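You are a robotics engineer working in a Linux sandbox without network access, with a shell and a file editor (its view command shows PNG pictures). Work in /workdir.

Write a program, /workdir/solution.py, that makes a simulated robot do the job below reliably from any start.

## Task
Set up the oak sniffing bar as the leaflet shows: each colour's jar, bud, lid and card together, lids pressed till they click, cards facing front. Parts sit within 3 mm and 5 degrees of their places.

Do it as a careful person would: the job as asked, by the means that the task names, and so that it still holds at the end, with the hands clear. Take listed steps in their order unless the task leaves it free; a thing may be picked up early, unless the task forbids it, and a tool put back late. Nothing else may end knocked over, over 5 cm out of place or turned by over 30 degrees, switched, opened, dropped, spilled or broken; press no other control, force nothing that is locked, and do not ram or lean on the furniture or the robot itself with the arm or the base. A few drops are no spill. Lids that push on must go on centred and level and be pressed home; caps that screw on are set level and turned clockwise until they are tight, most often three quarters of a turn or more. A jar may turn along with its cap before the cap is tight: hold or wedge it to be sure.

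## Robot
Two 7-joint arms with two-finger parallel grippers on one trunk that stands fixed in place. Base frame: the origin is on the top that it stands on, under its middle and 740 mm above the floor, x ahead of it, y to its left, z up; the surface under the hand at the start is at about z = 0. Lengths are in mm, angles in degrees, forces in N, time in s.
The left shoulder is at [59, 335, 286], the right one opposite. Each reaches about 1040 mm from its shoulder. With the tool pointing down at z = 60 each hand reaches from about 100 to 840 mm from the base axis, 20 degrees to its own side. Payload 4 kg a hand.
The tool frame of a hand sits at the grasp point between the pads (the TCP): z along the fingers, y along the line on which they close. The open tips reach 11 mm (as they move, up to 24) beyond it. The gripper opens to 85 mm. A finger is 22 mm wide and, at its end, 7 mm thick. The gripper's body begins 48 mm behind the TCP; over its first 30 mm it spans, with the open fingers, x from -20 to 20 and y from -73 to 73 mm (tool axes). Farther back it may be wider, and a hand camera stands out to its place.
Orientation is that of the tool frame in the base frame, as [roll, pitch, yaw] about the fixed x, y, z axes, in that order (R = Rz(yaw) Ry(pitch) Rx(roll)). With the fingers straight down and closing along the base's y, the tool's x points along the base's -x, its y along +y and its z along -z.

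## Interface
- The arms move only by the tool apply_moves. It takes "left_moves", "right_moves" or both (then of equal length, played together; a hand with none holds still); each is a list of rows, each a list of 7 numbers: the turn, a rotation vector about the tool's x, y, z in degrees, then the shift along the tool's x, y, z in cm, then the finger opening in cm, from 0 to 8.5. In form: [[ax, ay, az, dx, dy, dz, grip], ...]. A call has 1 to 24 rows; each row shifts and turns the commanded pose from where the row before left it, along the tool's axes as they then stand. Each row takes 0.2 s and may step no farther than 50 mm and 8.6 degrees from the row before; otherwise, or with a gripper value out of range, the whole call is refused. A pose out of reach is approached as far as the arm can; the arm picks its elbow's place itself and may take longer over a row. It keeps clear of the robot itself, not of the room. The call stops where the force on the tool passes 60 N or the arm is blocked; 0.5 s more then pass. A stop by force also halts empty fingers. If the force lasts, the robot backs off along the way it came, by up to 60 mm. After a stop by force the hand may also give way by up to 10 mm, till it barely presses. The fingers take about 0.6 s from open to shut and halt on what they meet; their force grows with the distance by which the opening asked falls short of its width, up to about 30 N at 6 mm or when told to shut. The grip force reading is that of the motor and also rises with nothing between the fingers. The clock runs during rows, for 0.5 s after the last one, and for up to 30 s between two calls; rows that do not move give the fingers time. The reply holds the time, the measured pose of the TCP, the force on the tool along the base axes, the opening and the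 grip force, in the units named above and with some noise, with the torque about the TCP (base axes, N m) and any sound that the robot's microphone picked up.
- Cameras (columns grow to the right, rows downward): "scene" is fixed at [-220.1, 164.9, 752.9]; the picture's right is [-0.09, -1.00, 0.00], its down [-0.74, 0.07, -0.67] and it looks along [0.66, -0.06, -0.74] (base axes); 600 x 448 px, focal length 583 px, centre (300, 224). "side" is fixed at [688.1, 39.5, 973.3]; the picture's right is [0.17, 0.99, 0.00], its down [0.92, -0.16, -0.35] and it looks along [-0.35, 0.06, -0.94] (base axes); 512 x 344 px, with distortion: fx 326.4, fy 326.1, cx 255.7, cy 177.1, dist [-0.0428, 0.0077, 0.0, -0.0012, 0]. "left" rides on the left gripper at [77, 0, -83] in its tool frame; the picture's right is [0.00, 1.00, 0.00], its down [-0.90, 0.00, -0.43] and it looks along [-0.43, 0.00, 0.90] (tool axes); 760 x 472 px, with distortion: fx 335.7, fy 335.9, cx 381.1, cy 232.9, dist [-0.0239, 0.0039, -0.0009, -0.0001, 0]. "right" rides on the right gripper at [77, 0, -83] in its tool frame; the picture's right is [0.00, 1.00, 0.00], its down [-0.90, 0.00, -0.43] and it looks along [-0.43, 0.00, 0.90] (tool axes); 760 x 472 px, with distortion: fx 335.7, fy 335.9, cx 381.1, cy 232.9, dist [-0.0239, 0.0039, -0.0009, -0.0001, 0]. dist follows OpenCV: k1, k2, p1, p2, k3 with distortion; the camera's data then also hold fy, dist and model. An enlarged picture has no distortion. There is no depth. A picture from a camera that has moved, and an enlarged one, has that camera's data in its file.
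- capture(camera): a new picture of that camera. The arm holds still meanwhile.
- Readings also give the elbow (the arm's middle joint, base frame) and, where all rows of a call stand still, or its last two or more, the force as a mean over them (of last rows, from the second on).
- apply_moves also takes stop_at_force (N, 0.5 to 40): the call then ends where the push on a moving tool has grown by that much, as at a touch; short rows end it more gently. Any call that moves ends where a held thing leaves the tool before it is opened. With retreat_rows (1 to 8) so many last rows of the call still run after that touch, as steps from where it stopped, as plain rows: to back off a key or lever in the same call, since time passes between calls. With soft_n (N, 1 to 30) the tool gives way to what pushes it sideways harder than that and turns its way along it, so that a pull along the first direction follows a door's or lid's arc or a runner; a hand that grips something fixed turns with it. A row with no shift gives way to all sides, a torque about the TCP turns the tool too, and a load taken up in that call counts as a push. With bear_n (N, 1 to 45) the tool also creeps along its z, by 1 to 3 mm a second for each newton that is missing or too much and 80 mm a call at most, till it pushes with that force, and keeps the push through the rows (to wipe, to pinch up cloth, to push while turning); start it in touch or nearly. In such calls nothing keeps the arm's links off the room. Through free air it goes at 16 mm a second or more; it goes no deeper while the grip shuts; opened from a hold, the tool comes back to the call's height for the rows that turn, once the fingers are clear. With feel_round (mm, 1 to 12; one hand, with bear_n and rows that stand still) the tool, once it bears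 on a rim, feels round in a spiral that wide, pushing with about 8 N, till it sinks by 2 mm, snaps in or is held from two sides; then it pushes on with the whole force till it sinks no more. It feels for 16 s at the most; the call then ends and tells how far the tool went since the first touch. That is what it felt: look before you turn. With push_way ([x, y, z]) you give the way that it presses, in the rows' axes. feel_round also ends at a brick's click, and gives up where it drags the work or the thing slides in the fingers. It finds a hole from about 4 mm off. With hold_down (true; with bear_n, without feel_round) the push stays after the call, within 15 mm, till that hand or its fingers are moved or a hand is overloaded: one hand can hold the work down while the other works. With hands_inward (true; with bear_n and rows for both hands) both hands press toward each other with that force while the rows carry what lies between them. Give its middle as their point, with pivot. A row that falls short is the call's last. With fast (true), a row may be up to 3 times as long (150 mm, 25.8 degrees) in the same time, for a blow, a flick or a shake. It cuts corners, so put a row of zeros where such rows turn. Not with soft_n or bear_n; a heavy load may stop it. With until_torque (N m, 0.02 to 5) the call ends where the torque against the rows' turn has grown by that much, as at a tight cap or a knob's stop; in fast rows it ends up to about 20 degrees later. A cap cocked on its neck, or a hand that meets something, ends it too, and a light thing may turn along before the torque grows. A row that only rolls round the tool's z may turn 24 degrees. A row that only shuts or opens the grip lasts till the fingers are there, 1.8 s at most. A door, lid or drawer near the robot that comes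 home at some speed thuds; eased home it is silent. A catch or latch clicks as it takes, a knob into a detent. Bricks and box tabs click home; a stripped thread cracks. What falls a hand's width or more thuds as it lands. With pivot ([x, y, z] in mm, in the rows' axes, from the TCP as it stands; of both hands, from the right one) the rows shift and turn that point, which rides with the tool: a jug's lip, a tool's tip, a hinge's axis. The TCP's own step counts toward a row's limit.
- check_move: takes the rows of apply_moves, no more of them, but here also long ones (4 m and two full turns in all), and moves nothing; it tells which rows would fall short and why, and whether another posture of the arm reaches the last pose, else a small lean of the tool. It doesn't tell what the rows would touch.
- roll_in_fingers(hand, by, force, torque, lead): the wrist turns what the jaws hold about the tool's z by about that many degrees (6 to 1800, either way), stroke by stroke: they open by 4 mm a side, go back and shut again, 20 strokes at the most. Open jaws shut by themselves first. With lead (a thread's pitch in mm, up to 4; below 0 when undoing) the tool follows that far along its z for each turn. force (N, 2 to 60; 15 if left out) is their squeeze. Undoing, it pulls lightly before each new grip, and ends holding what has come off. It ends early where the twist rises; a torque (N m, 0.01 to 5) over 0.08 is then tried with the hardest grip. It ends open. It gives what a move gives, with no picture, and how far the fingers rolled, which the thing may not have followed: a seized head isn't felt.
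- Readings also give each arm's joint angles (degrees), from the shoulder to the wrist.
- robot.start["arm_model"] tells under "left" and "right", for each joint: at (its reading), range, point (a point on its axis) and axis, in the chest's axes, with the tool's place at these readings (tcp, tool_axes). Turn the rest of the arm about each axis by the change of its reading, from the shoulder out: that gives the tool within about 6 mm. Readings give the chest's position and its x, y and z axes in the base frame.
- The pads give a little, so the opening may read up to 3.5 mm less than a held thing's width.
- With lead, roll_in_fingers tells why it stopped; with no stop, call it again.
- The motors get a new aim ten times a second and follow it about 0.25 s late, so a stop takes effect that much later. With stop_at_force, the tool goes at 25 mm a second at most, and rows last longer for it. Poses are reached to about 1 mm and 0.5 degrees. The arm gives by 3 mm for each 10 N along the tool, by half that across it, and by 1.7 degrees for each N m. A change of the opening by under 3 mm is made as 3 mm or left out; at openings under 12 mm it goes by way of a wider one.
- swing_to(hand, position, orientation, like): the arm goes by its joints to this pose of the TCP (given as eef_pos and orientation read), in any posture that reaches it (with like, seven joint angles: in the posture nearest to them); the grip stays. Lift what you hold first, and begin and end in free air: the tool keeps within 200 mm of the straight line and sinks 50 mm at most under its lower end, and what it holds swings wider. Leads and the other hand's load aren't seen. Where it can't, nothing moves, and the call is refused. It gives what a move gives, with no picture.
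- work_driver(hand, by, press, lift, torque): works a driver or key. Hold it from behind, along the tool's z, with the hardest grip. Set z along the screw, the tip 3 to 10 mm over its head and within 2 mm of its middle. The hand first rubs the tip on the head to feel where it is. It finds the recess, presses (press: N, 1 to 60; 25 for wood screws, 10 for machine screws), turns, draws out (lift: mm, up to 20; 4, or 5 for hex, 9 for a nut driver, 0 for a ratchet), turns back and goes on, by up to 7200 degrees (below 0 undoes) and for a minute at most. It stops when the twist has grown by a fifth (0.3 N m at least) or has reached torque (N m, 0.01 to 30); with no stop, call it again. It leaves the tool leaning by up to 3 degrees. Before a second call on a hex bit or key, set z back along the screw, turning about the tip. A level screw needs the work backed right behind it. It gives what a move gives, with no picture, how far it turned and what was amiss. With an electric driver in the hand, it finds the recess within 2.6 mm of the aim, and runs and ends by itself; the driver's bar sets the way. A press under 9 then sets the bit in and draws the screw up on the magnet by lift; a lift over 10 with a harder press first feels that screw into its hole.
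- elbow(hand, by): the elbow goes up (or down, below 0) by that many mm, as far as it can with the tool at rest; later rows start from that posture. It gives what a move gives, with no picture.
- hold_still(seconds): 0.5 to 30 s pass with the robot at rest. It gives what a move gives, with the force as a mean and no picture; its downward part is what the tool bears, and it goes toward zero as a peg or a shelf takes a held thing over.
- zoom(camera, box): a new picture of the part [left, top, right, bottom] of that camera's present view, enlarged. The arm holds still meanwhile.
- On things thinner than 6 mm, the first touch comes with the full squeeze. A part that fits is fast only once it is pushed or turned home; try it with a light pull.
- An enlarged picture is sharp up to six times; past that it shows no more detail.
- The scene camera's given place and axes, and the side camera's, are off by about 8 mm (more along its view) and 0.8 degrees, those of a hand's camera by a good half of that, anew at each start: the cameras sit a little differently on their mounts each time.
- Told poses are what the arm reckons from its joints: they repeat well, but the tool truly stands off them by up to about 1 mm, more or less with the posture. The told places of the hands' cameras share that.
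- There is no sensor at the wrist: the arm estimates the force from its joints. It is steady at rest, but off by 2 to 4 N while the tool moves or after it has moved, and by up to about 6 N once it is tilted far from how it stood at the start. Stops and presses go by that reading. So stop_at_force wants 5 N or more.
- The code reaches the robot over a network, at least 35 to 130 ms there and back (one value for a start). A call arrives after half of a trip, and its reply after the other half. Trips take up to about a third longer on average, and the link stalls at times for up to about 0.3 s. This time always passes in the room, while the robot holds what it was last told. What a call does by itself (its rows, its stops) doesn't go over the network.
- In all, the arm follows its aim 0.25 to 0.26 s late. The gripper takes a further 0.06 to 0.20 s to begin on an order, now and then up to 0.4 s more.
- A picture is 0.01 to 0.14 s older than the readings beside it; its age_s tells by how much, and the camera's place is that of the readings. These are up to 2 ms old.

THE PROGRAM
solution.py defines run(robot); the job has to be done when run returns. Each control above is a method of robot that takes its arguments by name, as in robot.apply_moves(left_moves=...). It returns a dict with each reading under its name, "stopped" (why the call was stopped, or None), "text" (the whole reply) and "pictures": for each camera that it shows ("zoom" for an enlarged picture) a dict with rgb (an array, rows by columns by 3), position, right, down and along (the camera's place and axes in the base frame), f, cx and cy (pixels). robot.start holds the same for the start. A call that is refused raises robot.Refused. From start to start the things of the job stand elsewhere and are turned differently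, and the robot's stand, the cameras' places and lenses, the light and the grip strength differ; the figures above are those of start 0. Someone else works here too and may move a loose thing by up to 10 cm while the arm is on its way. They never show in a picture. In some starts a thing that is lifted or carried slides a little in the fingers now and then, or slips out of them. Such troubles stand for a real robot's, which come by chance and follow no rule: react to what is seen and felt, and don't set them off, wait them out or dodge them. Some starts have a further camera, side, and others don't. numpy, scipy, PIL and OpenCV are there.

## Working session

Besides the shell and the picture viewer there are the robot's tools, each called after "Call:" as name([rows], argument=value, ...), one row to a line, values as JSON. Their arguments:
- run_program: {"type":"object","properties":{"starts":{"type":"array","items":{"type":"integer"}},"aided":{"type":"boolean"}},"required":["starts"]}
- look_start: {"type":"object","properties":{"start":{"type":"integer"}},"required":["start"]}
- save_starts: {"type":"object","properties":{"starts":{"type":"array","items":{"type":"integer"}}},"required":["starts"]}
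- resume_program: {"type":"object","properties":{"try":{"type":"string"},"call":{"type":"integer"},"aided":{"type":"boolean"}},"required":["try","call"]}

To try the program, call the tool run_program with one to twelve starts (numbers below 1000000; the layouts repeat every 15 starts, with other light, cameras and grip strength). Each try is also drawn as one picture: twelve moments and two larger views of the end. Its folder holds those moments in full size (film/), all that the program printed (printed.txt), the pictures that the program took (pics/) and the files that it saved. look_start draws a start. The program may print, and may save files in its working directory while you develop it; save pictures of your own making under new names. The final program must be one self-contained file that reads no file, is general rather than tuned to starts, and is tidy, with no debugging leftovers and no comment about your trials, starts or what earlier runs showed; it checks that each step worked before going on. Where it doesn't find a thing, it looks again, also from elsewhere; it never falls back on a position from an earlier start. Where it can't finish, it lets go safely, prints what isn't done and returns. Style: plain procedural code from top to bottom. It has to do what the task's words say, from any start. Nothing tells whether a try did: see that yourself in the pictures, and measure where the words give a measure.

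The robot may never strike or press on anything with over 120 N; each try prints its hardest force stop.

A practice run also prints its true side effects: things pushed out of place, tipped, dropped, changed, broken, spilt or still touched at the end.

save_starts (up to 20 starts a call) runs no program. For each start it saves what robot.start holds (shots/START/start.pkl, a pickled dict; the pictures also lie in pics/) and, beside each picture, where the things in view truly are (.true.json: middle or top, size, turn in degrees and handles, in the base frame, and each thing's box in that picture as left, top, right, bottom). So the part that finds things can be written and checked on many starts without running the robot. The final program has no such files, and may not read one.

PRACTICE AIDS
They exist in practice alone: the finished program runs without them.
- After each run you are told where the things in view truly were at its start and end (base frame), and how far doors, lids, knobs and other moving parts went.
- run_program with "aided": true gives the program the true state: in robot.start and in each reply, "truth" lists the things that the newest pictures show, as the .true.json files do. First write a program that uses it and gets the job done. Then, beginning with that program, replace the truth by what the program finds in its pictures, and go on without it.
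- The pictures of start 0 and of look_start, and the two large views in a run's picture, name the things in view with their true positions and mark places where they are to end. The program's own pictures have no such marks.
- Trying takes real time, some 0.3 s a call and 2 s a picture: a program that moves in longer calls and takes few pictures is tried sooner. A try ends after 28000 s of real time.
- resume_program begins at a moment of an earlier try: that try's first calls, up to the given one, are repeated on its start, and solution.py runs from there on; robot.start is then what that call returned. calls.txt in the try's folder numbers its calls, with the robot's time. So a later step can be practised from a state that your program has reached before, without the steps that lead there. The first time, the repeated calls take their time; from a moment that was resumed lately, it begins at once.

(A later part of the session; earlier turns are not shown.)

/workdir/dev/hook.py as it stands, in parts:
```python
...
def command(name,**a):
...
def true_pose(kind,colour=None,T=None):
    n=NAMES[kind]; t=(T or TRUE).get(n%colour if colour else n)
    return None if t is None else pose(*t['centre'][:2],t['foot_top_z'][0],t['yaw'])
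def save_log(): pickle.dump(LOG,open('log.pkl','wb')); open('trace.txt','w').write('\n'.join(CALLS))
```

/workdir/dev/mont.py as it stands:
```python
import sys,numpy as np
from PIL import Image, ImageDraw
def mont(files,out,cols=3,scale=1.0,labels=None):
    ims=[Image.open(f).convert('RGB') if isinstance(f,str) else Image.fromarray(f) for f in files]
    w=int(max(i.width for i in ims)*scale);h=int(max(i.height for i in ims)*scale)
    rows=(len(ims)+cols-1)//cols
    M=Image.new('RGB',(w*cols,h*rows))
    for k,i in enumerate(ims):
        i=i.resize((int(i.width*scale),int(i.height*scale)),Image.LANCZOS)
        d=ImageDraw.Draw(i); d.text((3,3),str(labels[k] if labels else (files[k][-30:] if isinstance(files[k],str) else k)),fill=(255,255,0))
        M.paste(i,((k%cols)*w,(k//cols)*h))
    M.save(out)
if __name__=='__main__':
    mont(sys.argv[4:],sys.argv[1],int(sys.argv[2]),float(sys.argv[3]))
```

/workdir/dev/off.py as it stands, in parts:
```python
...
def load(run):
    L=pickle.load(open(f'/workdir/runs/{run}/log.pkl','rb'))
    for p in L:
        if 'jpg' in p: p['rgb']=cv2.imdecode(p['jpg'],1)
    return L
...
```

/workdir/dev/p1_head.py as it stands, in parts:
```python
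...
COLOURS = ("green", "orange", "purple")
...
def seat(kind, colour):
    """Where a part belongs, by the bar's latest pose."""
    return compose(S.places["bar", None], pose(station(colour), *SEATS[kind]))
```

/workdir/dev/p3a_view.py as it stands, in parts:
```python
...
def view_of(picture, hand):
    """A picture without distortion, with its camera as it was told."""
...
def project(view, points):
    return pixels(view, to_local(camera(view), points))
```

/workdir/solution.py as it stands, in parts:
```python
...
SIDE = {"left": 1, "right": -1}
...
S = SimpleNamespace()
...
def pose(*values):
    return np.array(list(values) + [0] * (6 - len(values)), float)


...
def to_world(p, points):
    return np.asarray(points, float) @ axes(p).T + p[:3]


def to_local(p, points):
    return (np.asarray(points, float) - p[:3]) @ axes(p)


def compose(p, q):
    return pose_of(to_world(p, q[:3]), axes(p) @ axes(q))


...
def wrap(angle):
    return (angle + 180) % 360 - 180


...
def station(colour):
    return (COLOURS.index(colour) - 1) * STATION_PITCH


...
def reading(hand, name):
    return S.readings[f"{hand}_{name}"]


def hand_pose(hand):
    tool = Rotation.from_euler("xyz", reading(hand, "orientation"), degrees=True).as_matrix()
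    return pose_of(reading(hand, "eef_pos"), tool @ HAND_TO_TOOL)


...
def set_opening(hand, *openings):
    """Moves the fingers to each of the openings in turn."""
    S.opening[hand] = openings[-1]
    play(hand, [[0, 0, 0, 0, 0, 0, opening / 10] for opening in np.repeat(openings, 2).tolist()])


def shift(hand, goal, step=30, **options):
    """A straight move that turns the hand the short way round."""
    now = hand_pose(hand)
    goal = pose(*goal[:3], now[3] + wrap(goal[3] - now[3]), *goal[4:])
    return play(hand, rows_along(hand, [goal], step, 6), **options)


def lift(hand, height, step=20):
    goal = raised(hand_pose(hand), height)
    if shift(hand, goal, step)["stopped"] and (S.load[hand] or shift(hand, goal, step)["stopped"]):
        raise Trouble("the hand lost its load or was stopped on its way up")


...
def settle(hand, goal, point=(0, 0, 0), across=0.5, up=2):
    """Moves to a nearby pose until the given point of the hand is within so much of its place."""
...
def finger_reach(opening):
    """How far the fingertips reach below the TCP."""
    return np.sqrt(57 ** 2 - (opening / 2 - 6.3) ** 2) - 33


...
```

```bash
cd /workdir && cat dev/p3a_view.py dev/p3b_find.py dev/p3c_fit.py dev/p3d_look.py
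```

```text
# ---------------------------------------------------------------- pictures

def band(values, low, high, blur):
    return np.clip(np.minimum(values - low, high - values) / (2 * blur) + 0.5, 0, 1)


def balanced(rgb):
    """The picture divided by the colour of its grey surfaces."""
    for limit in (0.3, 0.15, 0.1):
        few = rgb[::4, ::4].reshape(-1, 3)
        value = few.max(1)
        grey = (np.ptp(few, axis=1) < limit * value) & (value > 0.4 * np.percentile(value, 90))
        if grey.any():
            rgb = rgb / np.median(few[grey], axis=0)
    return rgb


def tint_maps(rgb):
    """How much each pixel looks like each of the tints."""
    hue, saturation, value = cv2.split(cv2.cvtColor(rgb, cv2.COLOR_RGB2HSV))
    return np.dstack([band(hue, *hues, 2) * band(saturation, *saturations, 0.07) * band(value, least, 99, 0.04)
                      for hues, saturations, least, _ in TINTS.values()])


def view_of(picture, hand):
    """A picture without distortion, with its camera as it was told."""
    lens = np.array([[picture["f"], 0, picture["cx"] - 0.5], [0, picture.get("fy", picture["f"]), picture["cy"] - 0.5],
                     [0, 0, 1]])
    rgb = picture["rgb"]
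    if "dist" in picture:
        rgb = cv2.undistort(rgb, lens, np.array(picture["dist"]))
    soft = cv2.GaussianBlur(balanced(rgb.astype(np.float32)), (0, 0), 0.8)
    told = pose_of(picture["position"], np.array([picture["right"], picture["down"], picture["along"]]).T)
    return SimpleNamespace(soft=soft, tints=tint_maps(soft), lens=lens, told=told, hand=hand)


def camera(view):
    return compose(view.told, S.mount[view.hand])


def pixels(view, local):
    """Where points of the camera's frame lie in the picture."""
    return local[..., :2] / np.maximum(local[..., 2:], 1) * view.lens[[0, 1], [0, 1]] + view.lens[:2, 2]


def project(view, points):
    return pixels(view, to_local(camera(view), points))


# ---------------------------------------------------------------- finding things

def frame(x, y, z, half_x, half_y, step):
    """Points round a level rectangle."""
    xs, ys = (np.linspace(-half, half, int(2 * half / step) + 2) for half in (half_x, half_y))
    return np.vstack([lattice(xs, (-half_y, half_y), [z]), lattice((-half_x, half_x), ys[1:-1], [z])]) + (x, y, 0)


def on_leaflet(points):
    """Points of the leaflet's sloping face, from their places across and up the sheet."""
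    return to_world(pose(0, -96.5, 0, 0, 0, 63), points)


def pattern(kind, colour):
    """Groups of points on and round a thing, each with a tint that speaks for it or against it, and a weight."""
    if kind == "bar":
        return [(frame(station(c), -49, 27, 31, 6.5, 14), c, 0.17) for c in COLOURS] + [
            (lattice(np.linspace(-143, 143, 7), (-30, 12, 55), [26]), "oak", 0.5), (frame(0, 0, 13, 170, 82, 50), "oak", -0.5)]
    if kind == "leaflet":
        drawings = np.linspace((-178, 206, 0), (-114, 192, 0), 6), np.linspace((-75, 68, 0), (25, 38, 0), 6)
        paper = lattice(np.linspace(-190, 190, 9), (18, 150), [0]), lattice((-105, 200), (50, 90), [0])
        return [(on_leaflet(frame(126, 68, 0, 62, 21, 21)), "amber", 0.4), (on_leaflet(np.vstack(drawings)), "amber", 0.4),
                (on_leaflet(lattice((-52, -42), (108, 120), [0])), "green", 0.1),
                (on_leaflet(lattice((14, 26), (80, 92), [0])), "purple", 0.1), (on_leaflet(np.vstack(paper)), "oak", -1)]
    if kind == "holder":
        around = frame(0, 0, 13, 62, 66, 20)
        return [(frame(0, 0, 26, 42, 46, 15), "oak", 0.7), (around, "oak", -0.7), (around, "white", 0.3)]
    if kind == "jar":
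        return [(np.vstack([circle(6, 12, 4), circle(20, 12, 12)]), colour, 1), (circle(38, 14), colour, -1)]
    if kind == "lid":
        return [(np.vstack([circle(19, 14, 12), circle(25.5, 14, 12)]), colour, 1),
                (circle(6, 13, 6), colour, -0.5), (circle(35, 9), colour, -0.7)]
    if kind == "bud":
        tint = "amber" if colour == "orange" else colour
        inner, outer = circle(1, 10, 16) * (13.5, 8, 1), circle(1, 10, 24) * (20, 14, 1)
        return [(np.vstack([inner * (0.4, 0.4, 1), inner]), tint, 1), (outer, tint, -0.6),
                (circle(27, 10), tint, -0.4), (circle(30, 10), "oak", -0.3)]
    return [(lattice(np.linspace(-32, 32, 9), [-1.4], (90, 112)), colour, 0.6),
            (lattice((-32.5, 32.5), [-1.4], np.linspace(70, 110, 5)), colour, 0.4),
            (lattice(np.linspace(-32, 32, 9), [-1.4], [122]), colour, -0.6),
            (lattice((-39, 39), [-1.4], np.linspace(70, 110, 5)), colour, -0.6)]


def unhidden(view, kind, colour):
    """The view's tints, blank where other things lie that could be taken for this one."""
    tints = view.tints.copy()
    ignore = [(kind, colour), ("robot", None)] + [(k, c) for k in SEATS for c in COLOURS if colour not in (c, None)]
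    for middle, half, radius in solids(ignore):
        corners = lattice(*[(-h, h) for h in half])[:, None] + circle(radius + 3, 0, 8)
        outline = project(view, to_world(middle, corners.reshape(-1, 3))).clip(-9000, 9000).astype(np.int32)
        blank = cv2.fillConvexPoly(np.zeros(tints.shape[:2], np.uint8), cv2.convexHull(outline), 1)
        tints[blank > 0] = 0
    return tints


def scores(view, tints, groups, places):
    """How well each of many level places [x, y, z, yaw] agrees with the view; 1 is the best."""
    eye, total = camera(view), 0
    cos, sin = np.cos(np.radians(places[:, 3:])), np.sin(np.radians(places[:, 3:]))
    for points, tint, weight in groups:
        x, y, z = points.T
        world = np.dstack([x * cos - y * sin, x * sin + y * cos, z + 0 * cos]) + places[:, None, :3]
        uv = pixels(view, to_local(eye, world)).astype(np.float32)
        total = total + weight * cv2.remap(tints[..., list(TINTS).index(tint)], uv, None, cv2.INTER_LINEAR).mean(1)
    return total


def locate(view, kind, colour, z, near=(300, 0), reach=750):
    """The best score for a thing in the view, and its pose there."""
    groups, tints, eye = pattern(kind, colour), unhidden(view, kind, colour), camera(view)
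    step, turns, _ = SEARCH[kind]
    guesses = []
    for points, tint, _ in groups[:3 if kind == "bar" else 1]:
        rows, columns = np.nonzero(tints[::2, ::2, list(TINTS).index(tint)] > 0.5)
        rays = np.c_[2 * columns, 2 * rows, np.ones(len(rows))] @ np.linalg.inv(view.lens).T @ axes(eye).T
        spots = eye[:3] + rays * (z + points[0, 2] - eye[2]) / np.minimum(rays[:, 2:], -0.01)
        spots = np.unique(np.round(spots[:, :2] / step), axis=0) * step
        for yaw in turns:
            middles = spots - to_world(pose(0, 0, 0, yaw), points[0])[:2]
            guesses.append(np.c_[middles, np.tile((z, yaw), (len(middles), 1))])
    places = np.vstack(guesses)
    places = places[np.linalg.norm(places[:, :2] - near[:2], axis=1) < reach]
    if kind == "card":
        bearing = np.degrees(np.arctan2(eye[1] - places[:, 1], eye[0] - places[:, 0]))
        places = places[np.abs(wrap(bearing - places[:, 3] + 90)) < 70]
    if not len(places):
        return 0, None
    moves = lattice(*[(-1, 0, 1)] * 3) @ [[step, 0, 0, 0], [0, step, 0, 0], [0, 0, 0, turns.step * (len(turns) > 1)]]
    for shrink in (2, 3, 5, 8, 14, 0):
        values = np.concatenate([scores(view, tints, groups, part) for part in np.array_split(places, len(places) // 9000 + 1)])
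        places = places[np.argsort(-values)[:40]]
        if shrink:
            places = np.unique((places[:, None] + moves / shrink).reshape(-1, 4), axis=0)
    return values.max(), pose(*places[0])


# ---------------------------------------------------------------- measuring by edges

def path(corners, step=4):
    """Points along straight lines through the corners."""
    corners = np.array(corners, float)
    pieces = [np.linspace(a, b, int(np.linalg.norm(b - a) / step) + 2)[:-1] for a, b in zip(corners, corners[1:])]
    return np.vstack(pieces + [corners[-1:]])


def sides(x, y, z, half_x, half_y):
    """The four sides of a level rectangle, anticlockwise from its front."""
    corners = np.array([(-1, -1, 0), (1, -1, 0), (1, 1, 0), (-1, 1, 0)]) * (half_x, half_y, 0) + (x, y, z)
    return [path([a, b]) for a, b in zip(corners, np.roll(corners, -1, 0))]


def arc(radius, z, middle, half):
    a = np.radians(middle + np.linspace(-half, half, int(abs(half) / 3) + 2))
    return np.c_[radius * np.cos(a), radius * np.sin(a), np.full(len(a), z)]


def edges(kind, colour, eye):
    """Lines where a tint ends, for an eye in the thing's frame; seen from above, the tint is on their left."""
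    if kind == "bar":
        far = eye[1] > -62, eye[0] < 150, eye[1] < 62, eye[0] > -150
        outline = [(side, "oak") for side, sharp in zip(sides(0, 0, BAR_TOP, 150, 62), far) if sharp]
        return outline + [(side, c) for c in COLOURS for side in sides(station(c), -49, 26.8, 34, 9)]
    if kind == "card":
        x = 35 if eye[0] > 0 else -35
        front, back = (path([(x, y, 2), (x, y, 115), (-x, y, 115)], 3)[::1 if x * y > 0 else -1] for y in (-1.4, 1.4))
        ends = [path([(end, -0.8, z), (end, 0.8, z)], 0.15)[::end // 35] for end, z in ((x, 0), (x, 115), (-x, 115))]
        return [(line, "white") for line in [front, *ends, back][:5 if eye[1] < 5 else 4]]
    if kind == "bud":
        radii, middle = np.array([16.5, 10, 9.5]), (0, 0, 9.5)
        x, y, z = (eye - middle) / radii
        facing = pose(0, 0, 0, *np.degrees([np.arctan2(y, x), np.arctan2(np.hypot(x, y), z)]))
        return [(to_world(facing, arc(1, 0.1, 0, 180)) * radii + middle, "amber" if colour == "orange" else colour)]
    near = np.degrees(np.arctan2(eye[1], eye[0]))
    wall = np.degrees(np.arccos(28 / max(np.hypot(*eye[:2]), 30))) - 3
    if kind == "jar":
        return [(arc(24.8, 1.5, near, wall), colour), (arc(23.9, 19.7, near + 180, 75), colour),
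                (arc(22, 52, near, 40), colour)]
    return [(arc(27.8, 0, near, wall), colour), (arc(27.9, 14.2, near + 180, 175 - wall), colour),
            (arc(17.7, 14.7, near, -60), colour)]


def sample(picture, uv):
    return cv2.remap(picture, uv.astype(np.float32), None, cv2.INTER_LINEAR)


def edge_points(view, place, kind, colour):
    """For each edge: its points in the thing's frame, the outward normals in the picture, and its tint."""
    for line, tint in edges(kind, colour, to_local(place, camera(view)[:3])):
        along = np.diff(project(view, to_world(place, line)), axis=0)
        normals = along[:, ::-1] * (-1, 1) / (np.linalg.norm(along, axis=1, keepdims=True) + 1e-9)
        points = (line[1:] + line[:-1]) / 2
        shown = (to_world(place, points)[:, 2] > BAR_TOP + 3) | (kind != "card")
        if shown.any():
            yield points[shown], normals[shown], tint


def drops(view, uv, normals, tint):
    """How steeply the tint falls off along the normals, and whether it is there on the inner side."""
    fall = (sample(view.soft, uv - normals) - sample(view.soft, uv + normals)) @ TINTS[tint][3]
    within = np.all((uv > 8) & (uv < np.array(view.soft.shape[1::-1]) - 8), axis=-1)
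    return np.maximum(fall, 0), within & (sample(view.tints[..., list(TINTS).index(tint)], uv - 2 * normals) > 0.3)


def align(view, kind, colour, place, shifts):
    """The place, shifted by that one of the shifts which lays its edges best on those of the view."""
    total, eye = 0, camera(view)
    for points, normals, tint in edge_points(view, place, kind, colour):
        uv = pixels(view, to_local(eye, to_world(place, points + shifts[:, None])))
        fall, valid = drops(view, uv, normals, tint)
        total = total + (np.sqrt(np.minimum(fall, 0.5)) * valid).sum(1)
    return compose(place, pose(*shifts[total.argmax()]))


def trace(view, place, kind, colour, reach):
    """Looks across a thing's edges; tells points of them, where they are seen, the normals there, and weights."""
    found, offsets = [], np.arange(-reach - 2, reach + 2.1, 0.5)
    for points, normals, tint in edge_points(view, place, kind, colour):
        uv = project(view, to_world(place, points))
        fall, valid = drops(view, uv[:, None] + offsets[:, None] * normals[:, None], normals[:, None], tint)
        best = (fall * valid * (3 - np.abs(offsets) / reach))[:, 4:-4].argmax(1)[:, None] + np.arange(9)
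        fall, valid = np.take_along_axis(fall, best, 1), np.take_along_axis(valid, best, 1)
        peak = np.maximum(fall - fall.max(1, keepdims=True) / 2, 1e-9)
        seen = uv + normals * np.average(offsets[best], axis=1, weights=peak)[:, None]
        found.append(np.c_[points, seen, normals, np.clip(fall[:, 4] / 0.04 - 1, 0, 1) * valid[:, 4]])
    found = np.vstack(found)
    return np.split(found[found[:, 7] > 0], (3, 5, 7), axis=1)


def fit(views, kind, colour, place, spread, reaches=(5, 3, 2), mount_spread=(0,) * 6):
    """The pose near a place whose edges agree best with the views, and how many points of them agree.

    The spreads tell how far the pose, in its own frame, and the camera's mount may be off.
    """
    spreads = np.r_[spread, mount_spread].astype(float)
    scale, mount = np.diag(spreads)[spreads > 0], S.mount[views[0].hand]

    def moved(values):
        change = values @ scale
        S.mount[views[0].hand] = mount + change[6:]
        return compose(place, change[:6])

    def misses(values):
        now = moved(values)
        return np.concatenate([((project(view, to_world(now, points)) - seen) * normals * weights).sum(1) / reach
                               for view, (points, seen, normals, weights) in zip(views, traces)])

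    def costs(values):
        miss = misses(values)
        return np.r_[np.sign(miss) * np.sqrt(np.log1p((5 * miss) ** 2)), values]

    values = np.zeros(len(scale))
    for reach in reaches:
        traces = [trace(view, moved(values), kind, colour, reach) for view in views]
        values = least_squares(costs, values, ftol=1e-4, max_nfev=20).x
    return moved(values), np.sum(np.abs(misses(values)) < 0.4)
# ---------------------------------------------------------------- looking

def look(hand):
    return view_of(command("capture", camera=hand)["pictures"][hand], hand)


def look_down(place, height, yaws=range(0, 360, 30)):
    """A list with a view from above the place; it is empty if no hand gets there."""
    try:
        return [look(approach([pose(*place[:2], height, yaw) for yaw in yaws], 85, 0, [])[0])]
    except Trouble:
        return []


def look_round(lookouts):
    """Yields views of the table from those lookouts that the hands can reach."""
    for hand in usable_hands():
        for x, y, z, yaw in lookouts:
            if travel(hand, pose(x, SIDE[hand] * y, z, SIDE[hand] * yaw)):
                yield look(hand)


def sightings(views, kind, colour, z):
    """The poses at which the views show a thing, first the one on which they agree best."""
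    enough = SEARCH[kind][2]
    found = [locate(view, kind, colour, z) for view in views]
    found = [(score, place) for score, place in found if score > 0.8 * enough]
    votes = [(score + sum(s * s for s, p in found if np.linalg.norm((p - place)[:2]) < 30), place)
             for score, place in found if score > enough]
    return [place for _, place in sorted(votes, key=lambda vote: -vote[0])]


def find(views, kind, colour, z=0):
    """Finds a thing in the views, and adds views from other lookouts for as long as it is not seen."""
    more = look_round(MORE_LOOKOUTS + LOOKOUTS)
    while not (seen := sightings(views, kind, colour, z)):
        if (view := next(more, None)) is None:
            raise Trouble(f"no view shows the {kind}")
        views.append(view)
    S.places[kind, colour] = seen[0]


def look_at_front(place):
    return look_down(compose(place, pose(0, -70)), 230, place[3] + np.array([90, 70, 110, 50, 130]))


def round_the_holder(views):
    """Yields views from all sides of what looks like the card holder, then from other lookouts."""
    for place in sightings(views, "holder", None, 0):
        for turn in (0, 180, 90, 270):
            yield from look_at_front(place + pose(0, 0, 0, turn))
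    yield from look_round(MORE_LOOKOUTS)


def find_cards(views):
    """Finds the cards in their holder by their printed fronts; one that is seen tells from where to look at all."""
    colours = [colour for colour in COLOURS if ("card", colour) not in S.done]
    for thing in [("holder", None)] + [("card", colour) for colour in colours]:
        S.places.pop(thing, None)
    more = round_the_holder(views)
    while not (seen := [place for c in colours for place in sightings(views, "card", c, CARD_IN_HOLDER)]):
        if (view := next(more, None)) is None:
            raise Trouble("no view shows the cards")
        views.append(view)
    views += look_at_front(seen[0])
    for colour in colours:
        find(views, "card", colour, CARD_IN_HOLDER)
    S.places["holder", None] = pose(*np.mean([S.places["card", c][:2] for c in colours], axis=0), 0, seen[0][3])


def calibrate(hand):
    """Finds how the hand's camera sits on its mount, from views of the bar with the hand turned and shifted."""
    bar, views = S.places["bar", None], []
    for x, z, turns in ((0, 320, (-90, 90)), (-85, 170, (120, 0, -120)), (85, 170, (-120, 0, 120))):
        for turn in turns:
            above = to_world(bar, (x, -25, z))
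            if travel(hand, pose(*above, 180 + polar(hand, above)[1] + turn)):
                views.append(look(hand))
    if len(views) < 3:
        raise Trouble(f"the {hand} hand cannot look at the bar")
    bar = max((locate(view, "bar", None, 0) for view in views[:2]), key=lambda found: found[0])[1]
    for some in (views[:2], views):
        bar, agreeing = fit(some, "bar", None, bar, (10, 10, 0, 3, 0, 0), (20, 14, 10, 6, 4), (5, 5, 8, 0.5, 0.5, 0.5))
    if agreeing < 100 * len(views):
        raise Trouble(f"the {hand} camera's views of the bar do not agree")
    S.places["bar", None] = bar


def survey():
    for hand in SIDE:
        lift(hand, 430 - hand_pose(hand)[2], 40)
    for hand in SIDE:
        unwind(hand)
    views = list(look_round(LOOKOUTS))
    find(views, "bar", None)
    find(views, "leaflet", None)
    for hand in usable_hands():
        calibrate(hand)
    find(views, "leaflet", None)
    find_cards(views)
    for kind, z in (("lid", 0), ("jar", 0), ("bud", TRAY_FLOOR)):
        for colour in COLOURS:
            find(views, kind, colour, z)


def measure(view, kind, colour, place, reach):
    """The exact pose of a part that stands within so many mm of the place, or None."""
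    shifts = np.arange(-reach, reach + 0.1, 0.75)
    if kind == "bud":
        score, place = locate(view, kind, colour, place[2], place, reach)
        if score < 0.75:
            return None
        return fit([view], kind, colour, place, (3, 3, 0, 10, 0, 0), (9, 9))[0]
    if kind == "card":
        place = align(view, kind, colour, place, lattice([0], shifts, [0]))
        place, agreeing = fit([view], kind, colour, place, (3, 5, 0, 3, 0, 3), (14, 8, 4, 3, 2))
    else:
        place = align(view, kind, colour, place, lattice(shifts, shifts, [0]))
        place, agreeing = fit([view], kind, colour, place, (3, 3, 0, 0, 0, 0))
    return place if agreeing >= AGREEING[kind] else None


def spot(view, kind, colour):
    """Measures a loose part at its last place, or where the view shows it now."""
    last = S.places[kind, colour]
    place = measure(view, kind, colour, last, 14)
    if place is None and kind != "card":
        score, place = locate(view, kind, colour, last[2], last, 130)
        place = measure(view, kind, colour, place, 40) if score > 0.5 else None
    if place is None:
        raise Trouble("it is not where it was")
    if kind in ROUND:
        place[3] = last[3]
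    elif kind == "bud":
        place[3] = last[3] + wrap(2 * (place[3] - last[3])) / 2
    else:
        place[:2] = to_world(place, (0, 0, 10))[:2]
    return pose(*place[:4])


def refit_bar(view):
    """Measures the bar in a close view, which also takes up the arm's own error in this posture."""
    place, agreeing = fit([view], "bar", None, S.places["bar", None] * (1, 1, 0, 1, 0, 0), (2, 2, 0.5, 0.7, 0.2, 0.2),
                          (12, 8, 5, 3, 2))
    if agreeing < AGREEING["bar"]:
        find([], "bar", None)
        raise Trouble("the bar has moved")
    S.places["bar", None] = place


def refit_load(view, colour):
    """Measures how the held part sits in the fingers, starting from how it was taken."""
    kind, now = S.load[view.hand][0], hand_pose(view.hand)
    place = compose(now, S.first_grasp)
    if kind == "card":
        place, agreeing = fit([view], kind, colour, place, (2, 0.5, 1.5, 0.5, 0.5, 0.5), (16, 8, 4, 3, 2))
    else:
        place = compose(place, pose(0, 0, 0, now[3] - place[3]))
        place = align(view, kind, colour, place, lattice(np.arange(-6, 6.1, 0.5), (-1, 0, 1), np.arange(-9, 4, 0.5)))
        place, agreeing = fit([view], kind, colour, place, (3, 1, 3, 0, 0.5, 0))
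    if agreeing >= AGREEING[kind]:
        S.load[view.hand] = kind, compose(inverse(now), place)


def holds_bud(view, colour):
    """Tells a bud in its jar from the jar's smooth floor by its rough surface."""
    grid = np.arange(-24, 24, 0.4)
    points = lattice(grid, grid, [14]).reshape(len(grid), len(grid), 3)
    patch = np.log(sample(view.soft, project(view, to_world(seat("bud", colour), points))).sum(2) + 0.05)
    roughness = np.abs(cv2.GaussianBlur(patch, (0, 0), 1.5) - cv2.GaussianBlur(patch, (0, 0), 5))
    return np.median(roughness[np.hypot(points[..., 0] / 13, points[..., 1] / 8) < 1]) > 0.018


def top_offset(view, colour):
    """How far the white top edge of a card in its slot stands behind the slot's middle."""
    slot = seat("card", colour)
    along, across = np.arange(4, 33, 2) * np.sign(to_local(slot, camera(view)[:3])[0]), np.arange(-14, 12, 0.25)
    points = to_world(slot, lattice(along, across, [HEIGHT["card"]])).reshape(len(along), len(across), 3)
    white = np.percentile(sample(view.soft, project(view, points)).min(2), 10, axis=0)
    rise = white[6:] - white[:-6]
    return across[rise.argmax() + 3] + WIDTH["card"] / 2 if rise.max() > 0.25 else np.inf


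def find_again(kind, colour):
    """Looks for a part in its seat, round the place where the hand last was, and then all over the table."""
    views = look_down(hand_pose(S.active), 260)
    if kind == "card":
        return find_cards(views + list(look_round(LOOKOUTS)))
    for view in look_down(seat(kind, colour), 150):
        refit_bar(view)
        if kind == "bud" and holds_bud(view, colour):
            return S.done.add((kind, colour))
        if kind in ROUND and (place := measure(view, kind, colour, seat(kind, colour), 12)) is not None:
            S.places[kind, colour] = place
            return
    find(views, kind, colour)
```

Call:
resume_program(try="065_start43", call=153, aided=true)

```text
start 43: the program ran to its end; ended at 1670 s after 1137 calls; force stops 3, the hardest at 64 N; side effects: none; picture: runs/066_start43/film.png
truly, at the start (base frame, mm): oak jar bar middle [296.0, -48.0, 14.0], turned -46.0 degrees; green sniffing jar middle [-10.0, 119.0, 26.0], turned -48.0 degrees; green bud middle [370.0, -366.0, 14.0], turned 49.0 degrees; green name card middle [643.0, -150.0, 63.0], turned -77.0 degrees; orange sniffing jar middle [154.0, 133.0, 26.0], turned -36.0 degrees; orange bud middle [288.0, -317.0, 14.0], turned 63.0 degrees; orange name card middle [680.0, -141.0, 63.0], turned -77.0 degrees; purple sniffing jar middle [120.0, -36.0, 26.0], turned -35.0 degrees; purple bud middle [329.0, -341.0, 14.0], turned 77.0 degrees; purple name card middle [606.0, -158.0, 63.0], turned -77.0 degrees; green lens lid middle [261.0, 213.0, 8.0], turned -49.0 degrees; orange lens lid middle [73.0, 225.0, 8.0], turned -50.0 degrees; purple lens lid middle [173.0, 267.0, 8.0], turned -31.0 degrees; leaflet middle [462.0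, 225.0, 133.0], turned -47.0 degrees; sample tray middle [329.0, -341.0, 4.0], turned -31.0 degrees; card holder middle [642.0, -150.0, 13.0], turned -77.0 degrees
truly, at the end (base frame, mm): oak jar bar middle [295.0, -47.0, 14.0], turned -46.0 degrees; green sniffing jar middle [224.0, 17.0, 41.0], turned 86.0 degrees; green bud middle [417.0, -211.0, 10.0], turned -135.0 degrees; green name card middle [643.0, -150.0, 63.0], turned -77.0 degrees; orange sniffing jar middle [289.0, -53.0, 41.0], turned -82.0 degrees; orange bud middle [276.0, -321.0, 14.0], turned 76.0 degrees; orange name card middle [680.0, -141.0, 63.0], turned -77.0 degrees; purple sniffing jar middle [355.0, -121.0, 41.0], turned -36.0 degrees; purple bud middle [357.0, -358.0, 14.0], turned 100.0 degrees; purple name card middle [606.0, -158.0, 63.0], turned -77.0 degrees; green lens lid middle [261.0, 213.0, 8.0], turned -49.0 degrees; orange lens lid middle [73.0, 225.0, 8.0], turned -50.0 degrees; purple lens lid middle [173.0, 267.0, 8.0], turned -31.0 degrees; sample tray middle [332.0, -345.0, 4.0], turned -34.0 degrees; card holder middle [642.0, -150.0, 13.0], turned -77.0 degrees; leaflet middle [462.0, 225.0, 133.0], turned -47.0 degrees
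  !! stopped 833 stopped in row 1 (right hand): the force on the tool passed its limit 
  !! stopped 1043 stopped in row 2 (right hand): the force on the tool passed its limit 
  !! stopped 1045 stopped in row 2 (right hand): the force on the tool passed its limit 
(10, 3.2) 
  a17.2 [1 2 7] MISS
  a17.2 [5 5 0] MISS
  a17.8 [9 12 36] f3.1 in1,-1,1 t162 -> 0,-4 y0 t180
  a18.2 [8 14 17] f1.3 in-1,0,-1 t160 -> 7,-5 y-2 t180
  a18.5 [13 12 18] f1.5 in0,0,-1 t80 -> 2,-5 y0 t60
  a18.4 [9 8 16] f0.7 in-0,0,-1 t99 -> 13,-5 y-3 t120
(10, 15) 
  a17.2 [1 3 8] MISS
  a17.2 [8 13 9] MISS
  a18.2 [8 15 16] f0.9 in-1,0,1 t160 -> -7,2 y83 t120
  a17.9 [13 12 17] f1.4 in1,-0,1 t160 -> -1,8 y0 t120
  a17.9 [9 13 16] f1.1 in-1,-0,1 t79 -> 28,-36 y-77 t0
  a17.8 [3 13 16] f1.6 in-0,-0,0 t100 -> -3,10 y-2 t60
(18, 3.2) 
  a17.2 [4 5 6] MISS
  a17.8 [11 7 25] f1.3 in5,0,1 t8 -> -7,-8 y13 t60
  a18.8 [0 13 17] f0.9 in-0,-0,1 t132 -> 1,-1 y0 t180
  a18.9 [0 0 18] f0.0 in6,-31,-17 t120 -> 0,-31 y8 t120
  a18.4 [11 9 17] f1.0 in-1,-0,1 t12 -> 1,-27 y-6 t60
  a17.2 [4 6 5] MISS
(18, 15) 
  a17.2 [3 8 6] MISS
  a17.2 [1 0 1] MISS
  a18.2 [10 10 16] f0.9 in-1,0,-0 t169 -> 14,18 y3 t120
  a18.1 [13 10 17] f1.3 in-1,-0,-0 t132 -> -0,-15 y-1 t60
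  a17.2 [1 1 0] MISS
  a18.4 [13 5 20] f1.5 in-0,0,-0 t12 -> -2,-45 y-6 t180
(5, 15) 
  a17.2 [0 5 6] MISS
  a18.2 [13 12 18] f1.6 in-1,0,-0 t35 -> 1,-31 y0 t180
  a17.4 [12 14 33] f3.6 in0,0,-0 t96 -> 1,-20 y-1 t180
  a17.2 [1 0 6] MISS
  a18.5 [11 8 16] f1.2 in-0,0,-0 t36 -> 3,-26 y3 t120
  a17.2 [0 0 0] MISS
```

```bash
cd /workdir && for s in 15 23 24 25 27 43 44; do echo "== $s"; grep -E '^bud' runs/065_start$s/printed.txt; done; grep -n 'let_go_of_bud' runs/065_start43/trace.txt | cut -c1-170 | head -30; ls dev/x*.py; cat dev/x5.py | head -40
```

```text
== 15
bud g 1,-7,0 y-3 t60 g4.0 a20.6 f3.0 p29 f2.2 f2.7 
bud o 0,-0,0 y0 t60 g4.0 a20.9 f1.4 p0 f0.9 f1.0 
bud p -3,-0,0 y-4 t0 g4.0 a20.7 f1.2 p0 f0.7 f0.8 
== 23
bud g -2,0,0 y-30 t0 g3.9 a19.9 f0.5 p10 f0.5 f0.1 
bud o -2,4,0 y-1 t0 g3.7 a20.7 f2.4 p0 f2.9 f3.1 
bud p 3,3,0 y5 t179 g4.1 a21.3 f1.2 p0 f0.8 f0.5 
== 24
bud g -1,3,1 y0 t0 g4.3 a21.2 f1.2 p0 f1.1 f0.8 
bud o 0,2,1 y-2 t0 g3.8 a22.2 f1.3 p0 f1.1 f0.8 
bud p -1,7,1 y-4 t0 g3.8 a21.1 f1.3 p0 f1.2 f0.8 
== 25
bud g -1,-2,1 y-1 t0 g3.8 a11.1 f1.9 p0 f1.4 f1.3 
bud o -1,5,1 y1 t0 g4.1 a20.8 f1.8 p0 f1.2 f0.9 
bud p 88,-149,-34 y-65 t60 g4.0 a21.6 f1.3 p0 f0.6 f0.1 NOT SEEN
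bud p 1,1,1 y3 t60 g-0.1 a21.4 f1.4 p9 f1.4 f0.8 
== 27
bud g 2,1,1 y0 t0 g4.0 a11.5 f1.5 p0 f1.9 f1.0 
bud o -1,3,8 y12 t90 g3.9 a20.8 f2.3 p30 f2.2 f1.9 
bud p -3,-3,1 y-9 t0 g4.3 a20.9 f2.1 p-9 f1.4 f0.0 
== 43
bud g 1,4,0 y-1 t0 g4.4 a21.6 f1.2 p0 f0.8 f0.4 
bud o 0,1,0 y5 t2 g4.0 a20.4 f1.4 p-10 f0.5 f0.0 
bud p -3,2,0 y12 t0 g4.1 a20.9 f1.4 p0 f1.1 f0.8 
== 44
bud g -5,1,0 y4 t0 g3.7 a22.1 f1.7 p0 f0.5 f0.6 
bud o -1,7,0 y0 t60 g3.7 a21.1 f1.6 p0 f0.9 f1.1 
bud p -0,8,-0 y1 t60 g3.9 a19.9 f0.8 p0 f0.7 f0.0 
242:242 shift<settle<let_go_of_bud<put r [223.3  16.3  86.6 -46.3   0.    0.3] gap 22.1/0.5 ask 21.6 F[-1.0, 1.6, -0.5] q[20, 54, -73, 115, 61, 63, 9]   
243:243 set_opening<let_go_of_bud<put<set_up r [223.2  16.2  86.5 -46.3  -0.1   0.3] gap 24.5/0.1 ask 24.8 F[-1.0, 1.5, -0.5] q[20, 54, -73, 115, 61, 63, 9]   
244:244 shift<lift<let_go_of_bud<put r [223.3  16.8  90.5 -46.3   0.    0.3] gap 24.5/0.1 ask 24.8 F[-1.8, 1.3, -1.8] q[20, 54, -74, 114, 61, 63, 10]   
245:245 set_opening<let_go_of_bud<put<set_up r [223.3  16.8  90.5 -46.3   0.    0.3] gap 20.4/0.0 ask 21.6 F[-1.8, 1.4, -1.4] q[20, 54, -74, 114, 61, 63, 10]   
300:300 shift<settle<let_go_of_bud<put r [286.4 -50.3  87.9 -46.2  -9.8   0. ] gap 20.4/0.0 ask 20.4 F[0.9, 1.7, -0.3] q[15, 53, -71, 117, 63, 69, 14]   
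301:301 set_opening<let_go_of_bud<put<set_up r [286.5 -50.3  88.  -46.2  -9.8   0. ] gap 23.5/0.0 ask 23.6 F[1.0, 1.7, -0.3] q[15, 53, -72, 117, 63, 69, 14]   
302:302 shift<lift<let_go_of_bud<put r [286.7 -50.2  90.9 -46.2  -9.8   0. ] gap 23.5/0.0 ask 23.6 F[0.3, 1.5, -1.8] q[14, 53, -72, 117, 63, 70, 14]   
303:303 set_opening<let_go_of_bud<put<set_up r [286.7 -50.1  90.9 -46.2  -9.8   0. ] gap 20.4/0.0 ask 20.4 F[0.4, 1.5, -1.7] q[14, 53, -72, 117, 63, 70, 14]   
357:357 shift<settle<let_go_of_bud<put r [ 354.4 -121.8   86.5  -46.3   -0.5    0.3] gap 21.8/0.9 ask 20.9 F[-1.3, 0.4, 0.6] q[-10, 57, -78, 119, 65, 66, 33]   
358:358 shift<settle<let_go_of_bud<put r [ 354.8 -121.1   86.5  -46.8    0.     0.1] gap 21.8/0.4 ask 20.9 F[-1.3, 0.3, 0.6] q[-11, 57, -78, 118, 64, 66, 34]   
359:359 set_opening<let_go_of_bud<put<set_up r [ 354.8 -121.1   86.5  -46.8    0.     0.1] gap 24.5/0.2 ask 24.1 F[-1.3, -0.1, 0.6] q[-11, 57, -78, 118, 64, 66, 34]   
360:360 shift<lift<let_go_of_bud<put r [ 355.2 -121.1   89.5  -46.8    0.     0.1] gap 24.5/0.0 ask 24.1 F[-0.8, 0.4, -0.3] q[-11, 57, -79, 118, 64, 66, 34]   
361:361 set_opening<let_go_of_bud<put<set_up r [ 355.2 -121.1   89.4  -46.8    0.     0.1] gap 20.4/0.1 ask 20.9 F[-0.8, 0.5, 0.1] q[-11, 57, -79, 118, 64, 66, 34]   
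dev/x1.py
dev/x2.py
dev/x3.py
dev/x4.py
dev/x5.py

def run(robot):
    S.robot,S.readings,S.clicks=robot,robot.start,0
    S.opening={'left':85,'right':0}; S.load=dict.fromkeys(SIDE); S.places={}; S.done=set(); S.active=h='right'; S.mount=dict.fromkeys(SIDE,pose())
    def T():
        D={t['name']:t for t in robot.capture(camera=h)['truth']}
        c=D['purple name card']; b=D['oak jar bar']
        return 'card %s z%s t%d inhand %s bar %s %s'%(c['centre'][:2],c['foot_top_z'][0],c['tilt'],to_local(hand_pose(h),c['centre']).round(0),b['centre'][:2],b['yaw'])
    H=hand_pose(h); print(H,T()); C=None
    for i,(dx,dy,yaw,bn,fr) in enumerate([(0,0,0,8,3),(1.5,0,0,8,3),(-2,0,0,8,3),(0,1.5,0,8,3),(0,-2,0,8,3),(1.5,1.2,0,6,3),(0,0,2,6,3),(-2,-1.5,1,6,4)]):
        if C is not None:
            lift(h,18); g=compose(C,pose(dx,dy,0,yaw)); g[2]=H[2]+6; settle(h,g,across=.3); r=lower(h,H[2]-12,8,3)
        else: r=12
        t=S.readings['clock']
        R=play(h,[[0]*7]*2,bear_n=bn,feel_round=fr)
        if C is None: C=hand_pose(h); print(R['text'][:600])
        print((dx,dy,yaw,bn,fr),'r%.1f'%r,'t%.0f'%(S.readings['clock']-t),(hand_pose(h)-C).round(1),T(),R['stopped'])
    save_log()
```

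```bash
cd /workdir && grep -n -A4 'set_opening<let_go_of_bud' runs/065_start44/trace.txt | cut -c1-150 | tail -8
cat > dev/x6.py <<'EOF'

def run(robot):
    S.robot,S.readings,S.clicks=robot,robot.start,0
    S.load=dict.fromkeys(SIDE); S.places={}; S.done=set(); S.mount=dict.fromkeys(SIDE,pose())
    S.active=h=min(SIDE,key=lambda h:reading(h,'finger_gap')); S.opening={k:85 for k in SIDE}; S.opening[h]=20
    def T(c):
        for t in robot.capture(camera=h)['truth']: TRUE[t['name']]=t
        t=TRUE[c+' bud']; s=compose(true_pose('bar'),pose(station(c),-8,35))
        return s,np.r_[to_local(s,t['centre'])-[0,0,9.5],wrap(2*(t['yaw']-s[3]))/2,t['tilt']]
    set_opening(h,4); tip=finger_reach(4)
    for c in ('purple','orange','green'):
        for depth in (0.5,1.2,2):
            s,o=T(c); H=hand_pose(h); yaw=s[3]+180*round(wrap(H[3]-s[3])/180)
            def at(x,y,z,turn=0): return pose(*to_world(s,(x,y,z+tip)),yaw+turn)
            x,y=np.clip(o[0],-4,4),np.clip(o[1],-5,5)
            if np.hypot(*o[:2])<1.5: tx,ty=0,4
            else: tx,ty=0,0
            shift(h,at(x,y,45)); settle(h,at(x,y,36),across=.4); F0=command('hold_still',seconds=.5)[h+'_ft_force'][2]
            shift(h,at(x,y,21),3,stop_at_force=8); settle(h,at(x,y,20.5),across=.5,up=.4); F1=reading(h,'ft_force')[2]
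            shift(h,at(x,y,19-depth),.7); F2=command('hold_still',seconds=.5)[h+'_ft_force'][2]; z=hand_pose(h)[2]-tip-s[2]; _,o1=T(c)
            P=hand_pose(h); d=to_world(s,(tx-o1[0],ty-o1[1],0))-s[:3]
            shift(h,P+pose(*d[:2],(19-depth)-z,-o1[3]),1); F3=reading(h,'ft_force'); _,o2=T(c); m=to_local(s,hand_pose(h)[:3])-to_local(s,P[:3])
            lift(h,45,5); _,o3=T(c)
            print(c[0],depth,o.round(1),'F %.1f %.1f %.1f'%(F0,F1,F2),'z%.1f'%z,o1.round(1),'moved',m.round(1),F3,o2.round(1),o3.round(1))
    save_log()
EOF
cat dev/p[1-4]*.py dev/hook.py dev/x6.py > solution.py
```

```text
--
454:454 set_opening<let_go_of_bud<put<set_up r [ 449.2 -111.    86.5  -30.1   -0.4    0.1] gap 23.2/0.1 ask 23.1 F[-0.6, -0.3, -1.4] q[-10, 60, -74, 1
455-455 shift<lift<let_go_of_bud<put r [ 449.  -111.    90.3  -30.1   -0.4    0.1] gap 23.2/0.0 ask 23.1 F[-1.1, -0.4, -0.9] q[-10, 60, -74, 102, 63, 
456:456 set_opening<let_go_of_bud<put<set_up r [ 449.  -111.1   90.2  -30.1   -0.4    0.1] gap 20.4/0.0 ask 19.9 F[-1.2, -0.2, -1.0] q[-10, 60, -74, 1
457-457 shift<lift<put<set_up r [ 448.9 -111.2  149.7  -30.1   -0.4    0.1] gap 20.4/0.0 ask 19.9 F[-0.5, -0.1, -1.3] q[-12, 56, -79, 98, 57, 76, 70] 
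458-458 look<set_up<attempt<run r [ 448.9 -111.2  149.7  -30.1   -0.4    0.1] gap 20.4/0.0 ask 19.9 F[-0.5, -0.1, -1.3] q[-12, 56, -79, 98, 57, 76, 70
459-459 approach<reach_for<fetch<fetch r [ 448.9 -111.2  149.7  -30.1   -0.4    0.1] gap 20.4/0.0 ask 72.0 F[-0.5, -0.1, -1.3] q[-12, 56, -79, 98, 57,
460-460 follow<approach<reach_for<fetch r [271.1 155.1 114.4   0.2   0.2   0.3] gap 72.4/0.1 ask 72.0 F[-0.1, -0.6, -0.7] q[32, 63, -74, 83, 61, 78, 7
```

Call:
resume_program(try="065_start44", call=458, aided=true)

```text
start 44: the program ran to its end; ended at 818 s after 149 calls; force stops 0; side effects: none; picture: runs/067_start44/film.png
truly, at the start (base frame, mm): oak jar bar middle [371.0, -55.0, 14.0], turned -30.0 degrees; green sniffing jar middle [71.0, -68.0, 26.0], turned -7.0 degrees; green bud middle [440.0, -396.0, 14.0], turned 36.0 degrees; green name card middle [592.0, -254.0, 63.0], turned -31.0 degrees; orange sniffing jar middle [188.0, 78.0, 26.0], turned -66.0 degrees; orange bud middle [372.0, -329.0, 14.0], turned 50.0 degrees; orange name card middle [611.0, -222.0, 63.0], turned -31.0 degrees; purple sniffing jar middle [126.0, -13.0, 26.0], turned -45.0 degrees; purple bud middle [406.0, -363.0, 14.0], turned 64.0 degrees; purple name card middle [572.0, -287.0, 63.0], turned -31.0 degrees; green lens lid middle [273.0, 157.0, 8.0], turned -43.0 degrees; orange lens lid middle [60.0, 125.0, 8.0], turned -74.0 degrees; purple lens lid middle [155.0, 179.0, 8.0], turned -69.0 degrees; sample tray middle [406.0, -363.0, 4.0], turned -44.0 degrees; card holder middle [591.0, -255.0, 13.0], turned -31.0 degrees; leaflet middle [567.0, 105.0, 133.0], turned -40.0 degrees
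truly, at the end (base frame, mm): oak jar bar middle [371.0, -55.0, 14.0], turned -30.0 degrees; green sniffing jar middle [283.0, -14.0, 41.0], turned -86.0 degrees; green bud middle [286.0, -10.0, 45.0], turned 150.0 degrees; green name card middle [592.0, -254.0, 63.0], turned -31.0 degrees; orange sniffing jar middle [367.0, -63.0, 41.0], turned 50.0 degrees; orange bud middle [365.0, -67.0, 45.0], turned 151.0 degrees; orange name card middle [611.0, -222.0, 63.0], turned -31.0 degrees; purple sniffing jar middle [451.0, -110.0, 41.0], turned -164.0 degrees; purple bud middle [452.0, -107.0, 44.0], turned 150.0 degrees; purple name card middle [572.0, -287.0, 63.0], turned -31.0 degrees; green lens lid middle [273.0, 157.0, 8.0], turned -43.0 degrees; orange lens lid middle [60.0, 125.0, 8.0], turned -74.0 degrees; purple lens lid middle [155.0, 179.0, 8.0], turned -69.0 degrees; leaflet middle [567.0, 105.0, 133.0], turned -40.0 degrees; sample tray middle [406.0, -363.0, 4.0], turned -44.0 degrees; card holder middle [591.0, -255.0, 13.0], turned -31.0 degrees
p 0.5 [-0.1  7.9 -0.5  1.  60. ] F 0.2 -0.6 -0.4 z18.0 [ 0.2  9.3 -0.5  2.  61. ] moved [ 0.2 -8.7  0.6] [0.2, -0.6, -0.5] [-0.5  6.6 -0.5  1.  60. ] [-0.5  6.6 -0.5  1.  60. ]
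p 1.2 [-0.5  6.6 -0.5  1.  60. ] F 1.0 0.3 -1.1 z18.6 [-0.5  6.6 -0.5  1.  60. ] moved [ 0.5 -6.8 -1.1] [-1.7, -0.1, -0.6] [ 0.3  1.2 -0.5  0.  61. ] [ 0.3  1.2 -0.5  0.  60. ]
p 2 [ 0.3  1.2 -0.5  0.  60. ] F -0.5 -0.3 0.8 z17.7 [ 0.3  1.2 -0.5  0.  60. ] moved [-0.1  2.4 -0.7] [-0.7, -0.3, 1.1] [ 0.1  3.5 -0.5  0.  60. ] [ 0.1  3.5 -0.5  0.  60. ]
o 0.5 [-0.9  7.5  0.5  0.  60. ] F 0.0 -1.4 -0.8 z18.6 [-1.9  9.2 -0.5 -1.  60. ] moved [ 2.  -9.2  0.2] [-0.1, -0.2, 0.8] [-1.2  6.1  0.5  1.  51. ] [-0.9  7.5  0.5  1.  60. ]
o 1.2 [-0.9  7.5  0.5  1.  60. ] F -1.0 -1.4 0.9 z18.0 [-0.9  7.5 -0.5  1.  61. ] moved [ 1.  -6.3  0.4] [-0.7, 1.2, 0.2] [ 0.4  1.3 -0.5  0.  60. ] [ 0.4  1.3  0.5  0.  60. ]
o 2 [ 0.4  1.3  0.5  0.  60. ] F -0.1 -1.4 0.3 z18.2 [-0.1  2.2 -0.5  0.  60. ] moved [ 0.2  2.2 -1.4] [-1.1, -1.1, 1.9] [ 0.3 -4.5 -1.5  1.  60. ] [ 0.8 -5.4  0.5  1.  60. ]
g 0.5 [-5.3  1.5  0.5  4.   0. ] F -0.7 -1.0 -0.6 z19.4 [-5.3  1.5  0.5  3.   0. ] moved [ 5.6 -1.4 -1. ] [-0.9, -1.0, 1.3] [-2.1 -0.1 -0.5 -2.   0. ] [-1.6 -1.   0.5 -2.   0. ]
g 1.2 [-1.6 -1.   0.5 -2.   0. ] F -0.3 -1.4 1.9 z18.8 [-1.6 -1.  -0.5 -2.   0. ] moved [ 1.8  0.7 -1. ] [-1.3, -1.3, 0.0] [-0.7 -0.5 -0.5  0.   0. ] [-0.7 -0.5  0.5  0.   0. ]
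g 2 [-0.7 -0.5  0.5  0.   0. ] F -1.8 -0.1 1.5 z17.6 [-1.2  0.4 -0.5  0.   0. ] moved [ 1.8  3.6 -0.2] [-1.9, -1.3, 5.7] [ 0.4  3.6 -0.5  0.   0. ] [-0.1  4.5  0.5  0.   0. ]
```

```bash
cd /workdir && cat dev/off.py | head -40; cat > dev/t8.py <<'EOF'
exec(open('dev/off.py').read())
import glob
tiles=[]
for s in (15,23,24,25,26,27,43,44):
    L=pickle.load(open(f'runs/065_start{s}/log.pkl','rb'))
    row=[]
    for i,p in enumerate(L):
        if p['tag']=='set_up':
            cs=[c for c in COLOURS if ('bud',c) in p['places'] and ('bud',c) not in p['done'] and np.linalg.norm((p['places']['bud',c]-p['hand'])[:2])<15]
            if cs:
                rgb=cv2.imdecode(p['jpg'],1); q=dict(p,rgb=rgb); S.mount={p['cam']:p['mount']}; S.places=p['places']; v=view_of(q,p['cam'])
                u=project(v,to_world(seat('bud',cs[0]),[(0,0,15)]))[0].astype(int)
                row.append(cv2.resize(rgb[u[1]-75:u[1]+75,u[0]-75:u[0]+75],(240,240),interpolation=cv2.INTER_CUBIC))
    tiles.append(np.vstack(row[:3]) if len(row)>=3 else np.zeros((720,240,3),np.uint8))
cv2.imwrite('dev/m1.png',np.hstack(tiles[:7])[...,::-1])
EOF
python3 dev/t8.py
```

```text
import sys,glob,pickle; sys.path.insert(0,'/workdir/dev')
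from mont import mont
src=''.join(open(f).read() for f in sorted(glob.glob('/workdir/dev/p[1-4]*.py')))+open('/workdir/dev/hook.py').read()
exec(compile(src,'src','exec'))
def load(run):
    L=pickle.load(open(f'/workdir/runs/{run}/log.pkl','rb'))
    for p in L:
        if 'jpg' in p: p['rgb']=cv2.imdecode(p['jpg'],1)
    return L
RUNS=['020_start11','020_start13']+['021_start%d'%s for s in(0,3,8,12,28,29)]
RUNS2=['022_start1','022_start2']+['029_start%d'%s for s in(4,5,9,10,16,17)]
S.mount={h:pose() for h in SIDE}
def vw(p): return view_of(p,p['cam'])
def u8(v): return np.clip(v.soft*150,0,255).astype(np.uint8)
def draw(v,place,kind,colour,reach=3,zoom=3,box=None,extra=()):
    im=cv2.resize(u8(v),None,fx=zoom,fy=zoom,interpolation=cv2.INTER_CUBIC)
    allp=[]
    for e in edges(kind,colour,to_local(place,camera(v)[:3])):
        uv=(project(v,to_world(place,e[0]))+.5)*zoom-.5; allp.append(uv)
        for q in uv.clip(-9999,9999): cv2.circle(im,tuple(int(round(x)) for x in q),1,(0,255,255),-1)
    pts,seen,nrm,w=trace(v,place,kind,colour,reach)
    for q in (seen+.5)*zoom-.5: cv2.circle(im,tuple(int(round(x)) for x in q),1,(255,0,0),-1)
    if box:
        c=np.vstack(allp); c=((c.min(0)+c.max(0))/2); 
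        im=cv2.getRectSubPix(im,(box[0]*zoom,box[1]*zoom),tuple(float(x) for x in c))
    return im
import os
def items(L):
    for i,p in enumerate(L):
        if p['tag']=='fetch':
            H=p['hand']; best=None
            k,c=min([k for k in p['places'] if k[1] and k not in p['done']],key=lambda k:np.linalg.norm(to_local(H,p['places'][k][:3])[:2]))
            yield p,k,c
def calib(run,L=None):
    f=f'/workdir/runs/{run}/mount.pkl'
    S.places={}; S.done=set()
    if os.path.exists(f): S.mount=pickle.load(open(f,'rb')); return
    S.mount={h:pose() for h in SIDE}
    for h in SIDE:
        C=[p for p in L if p['tag'].startswith('cal') and p['cam']==h]
```

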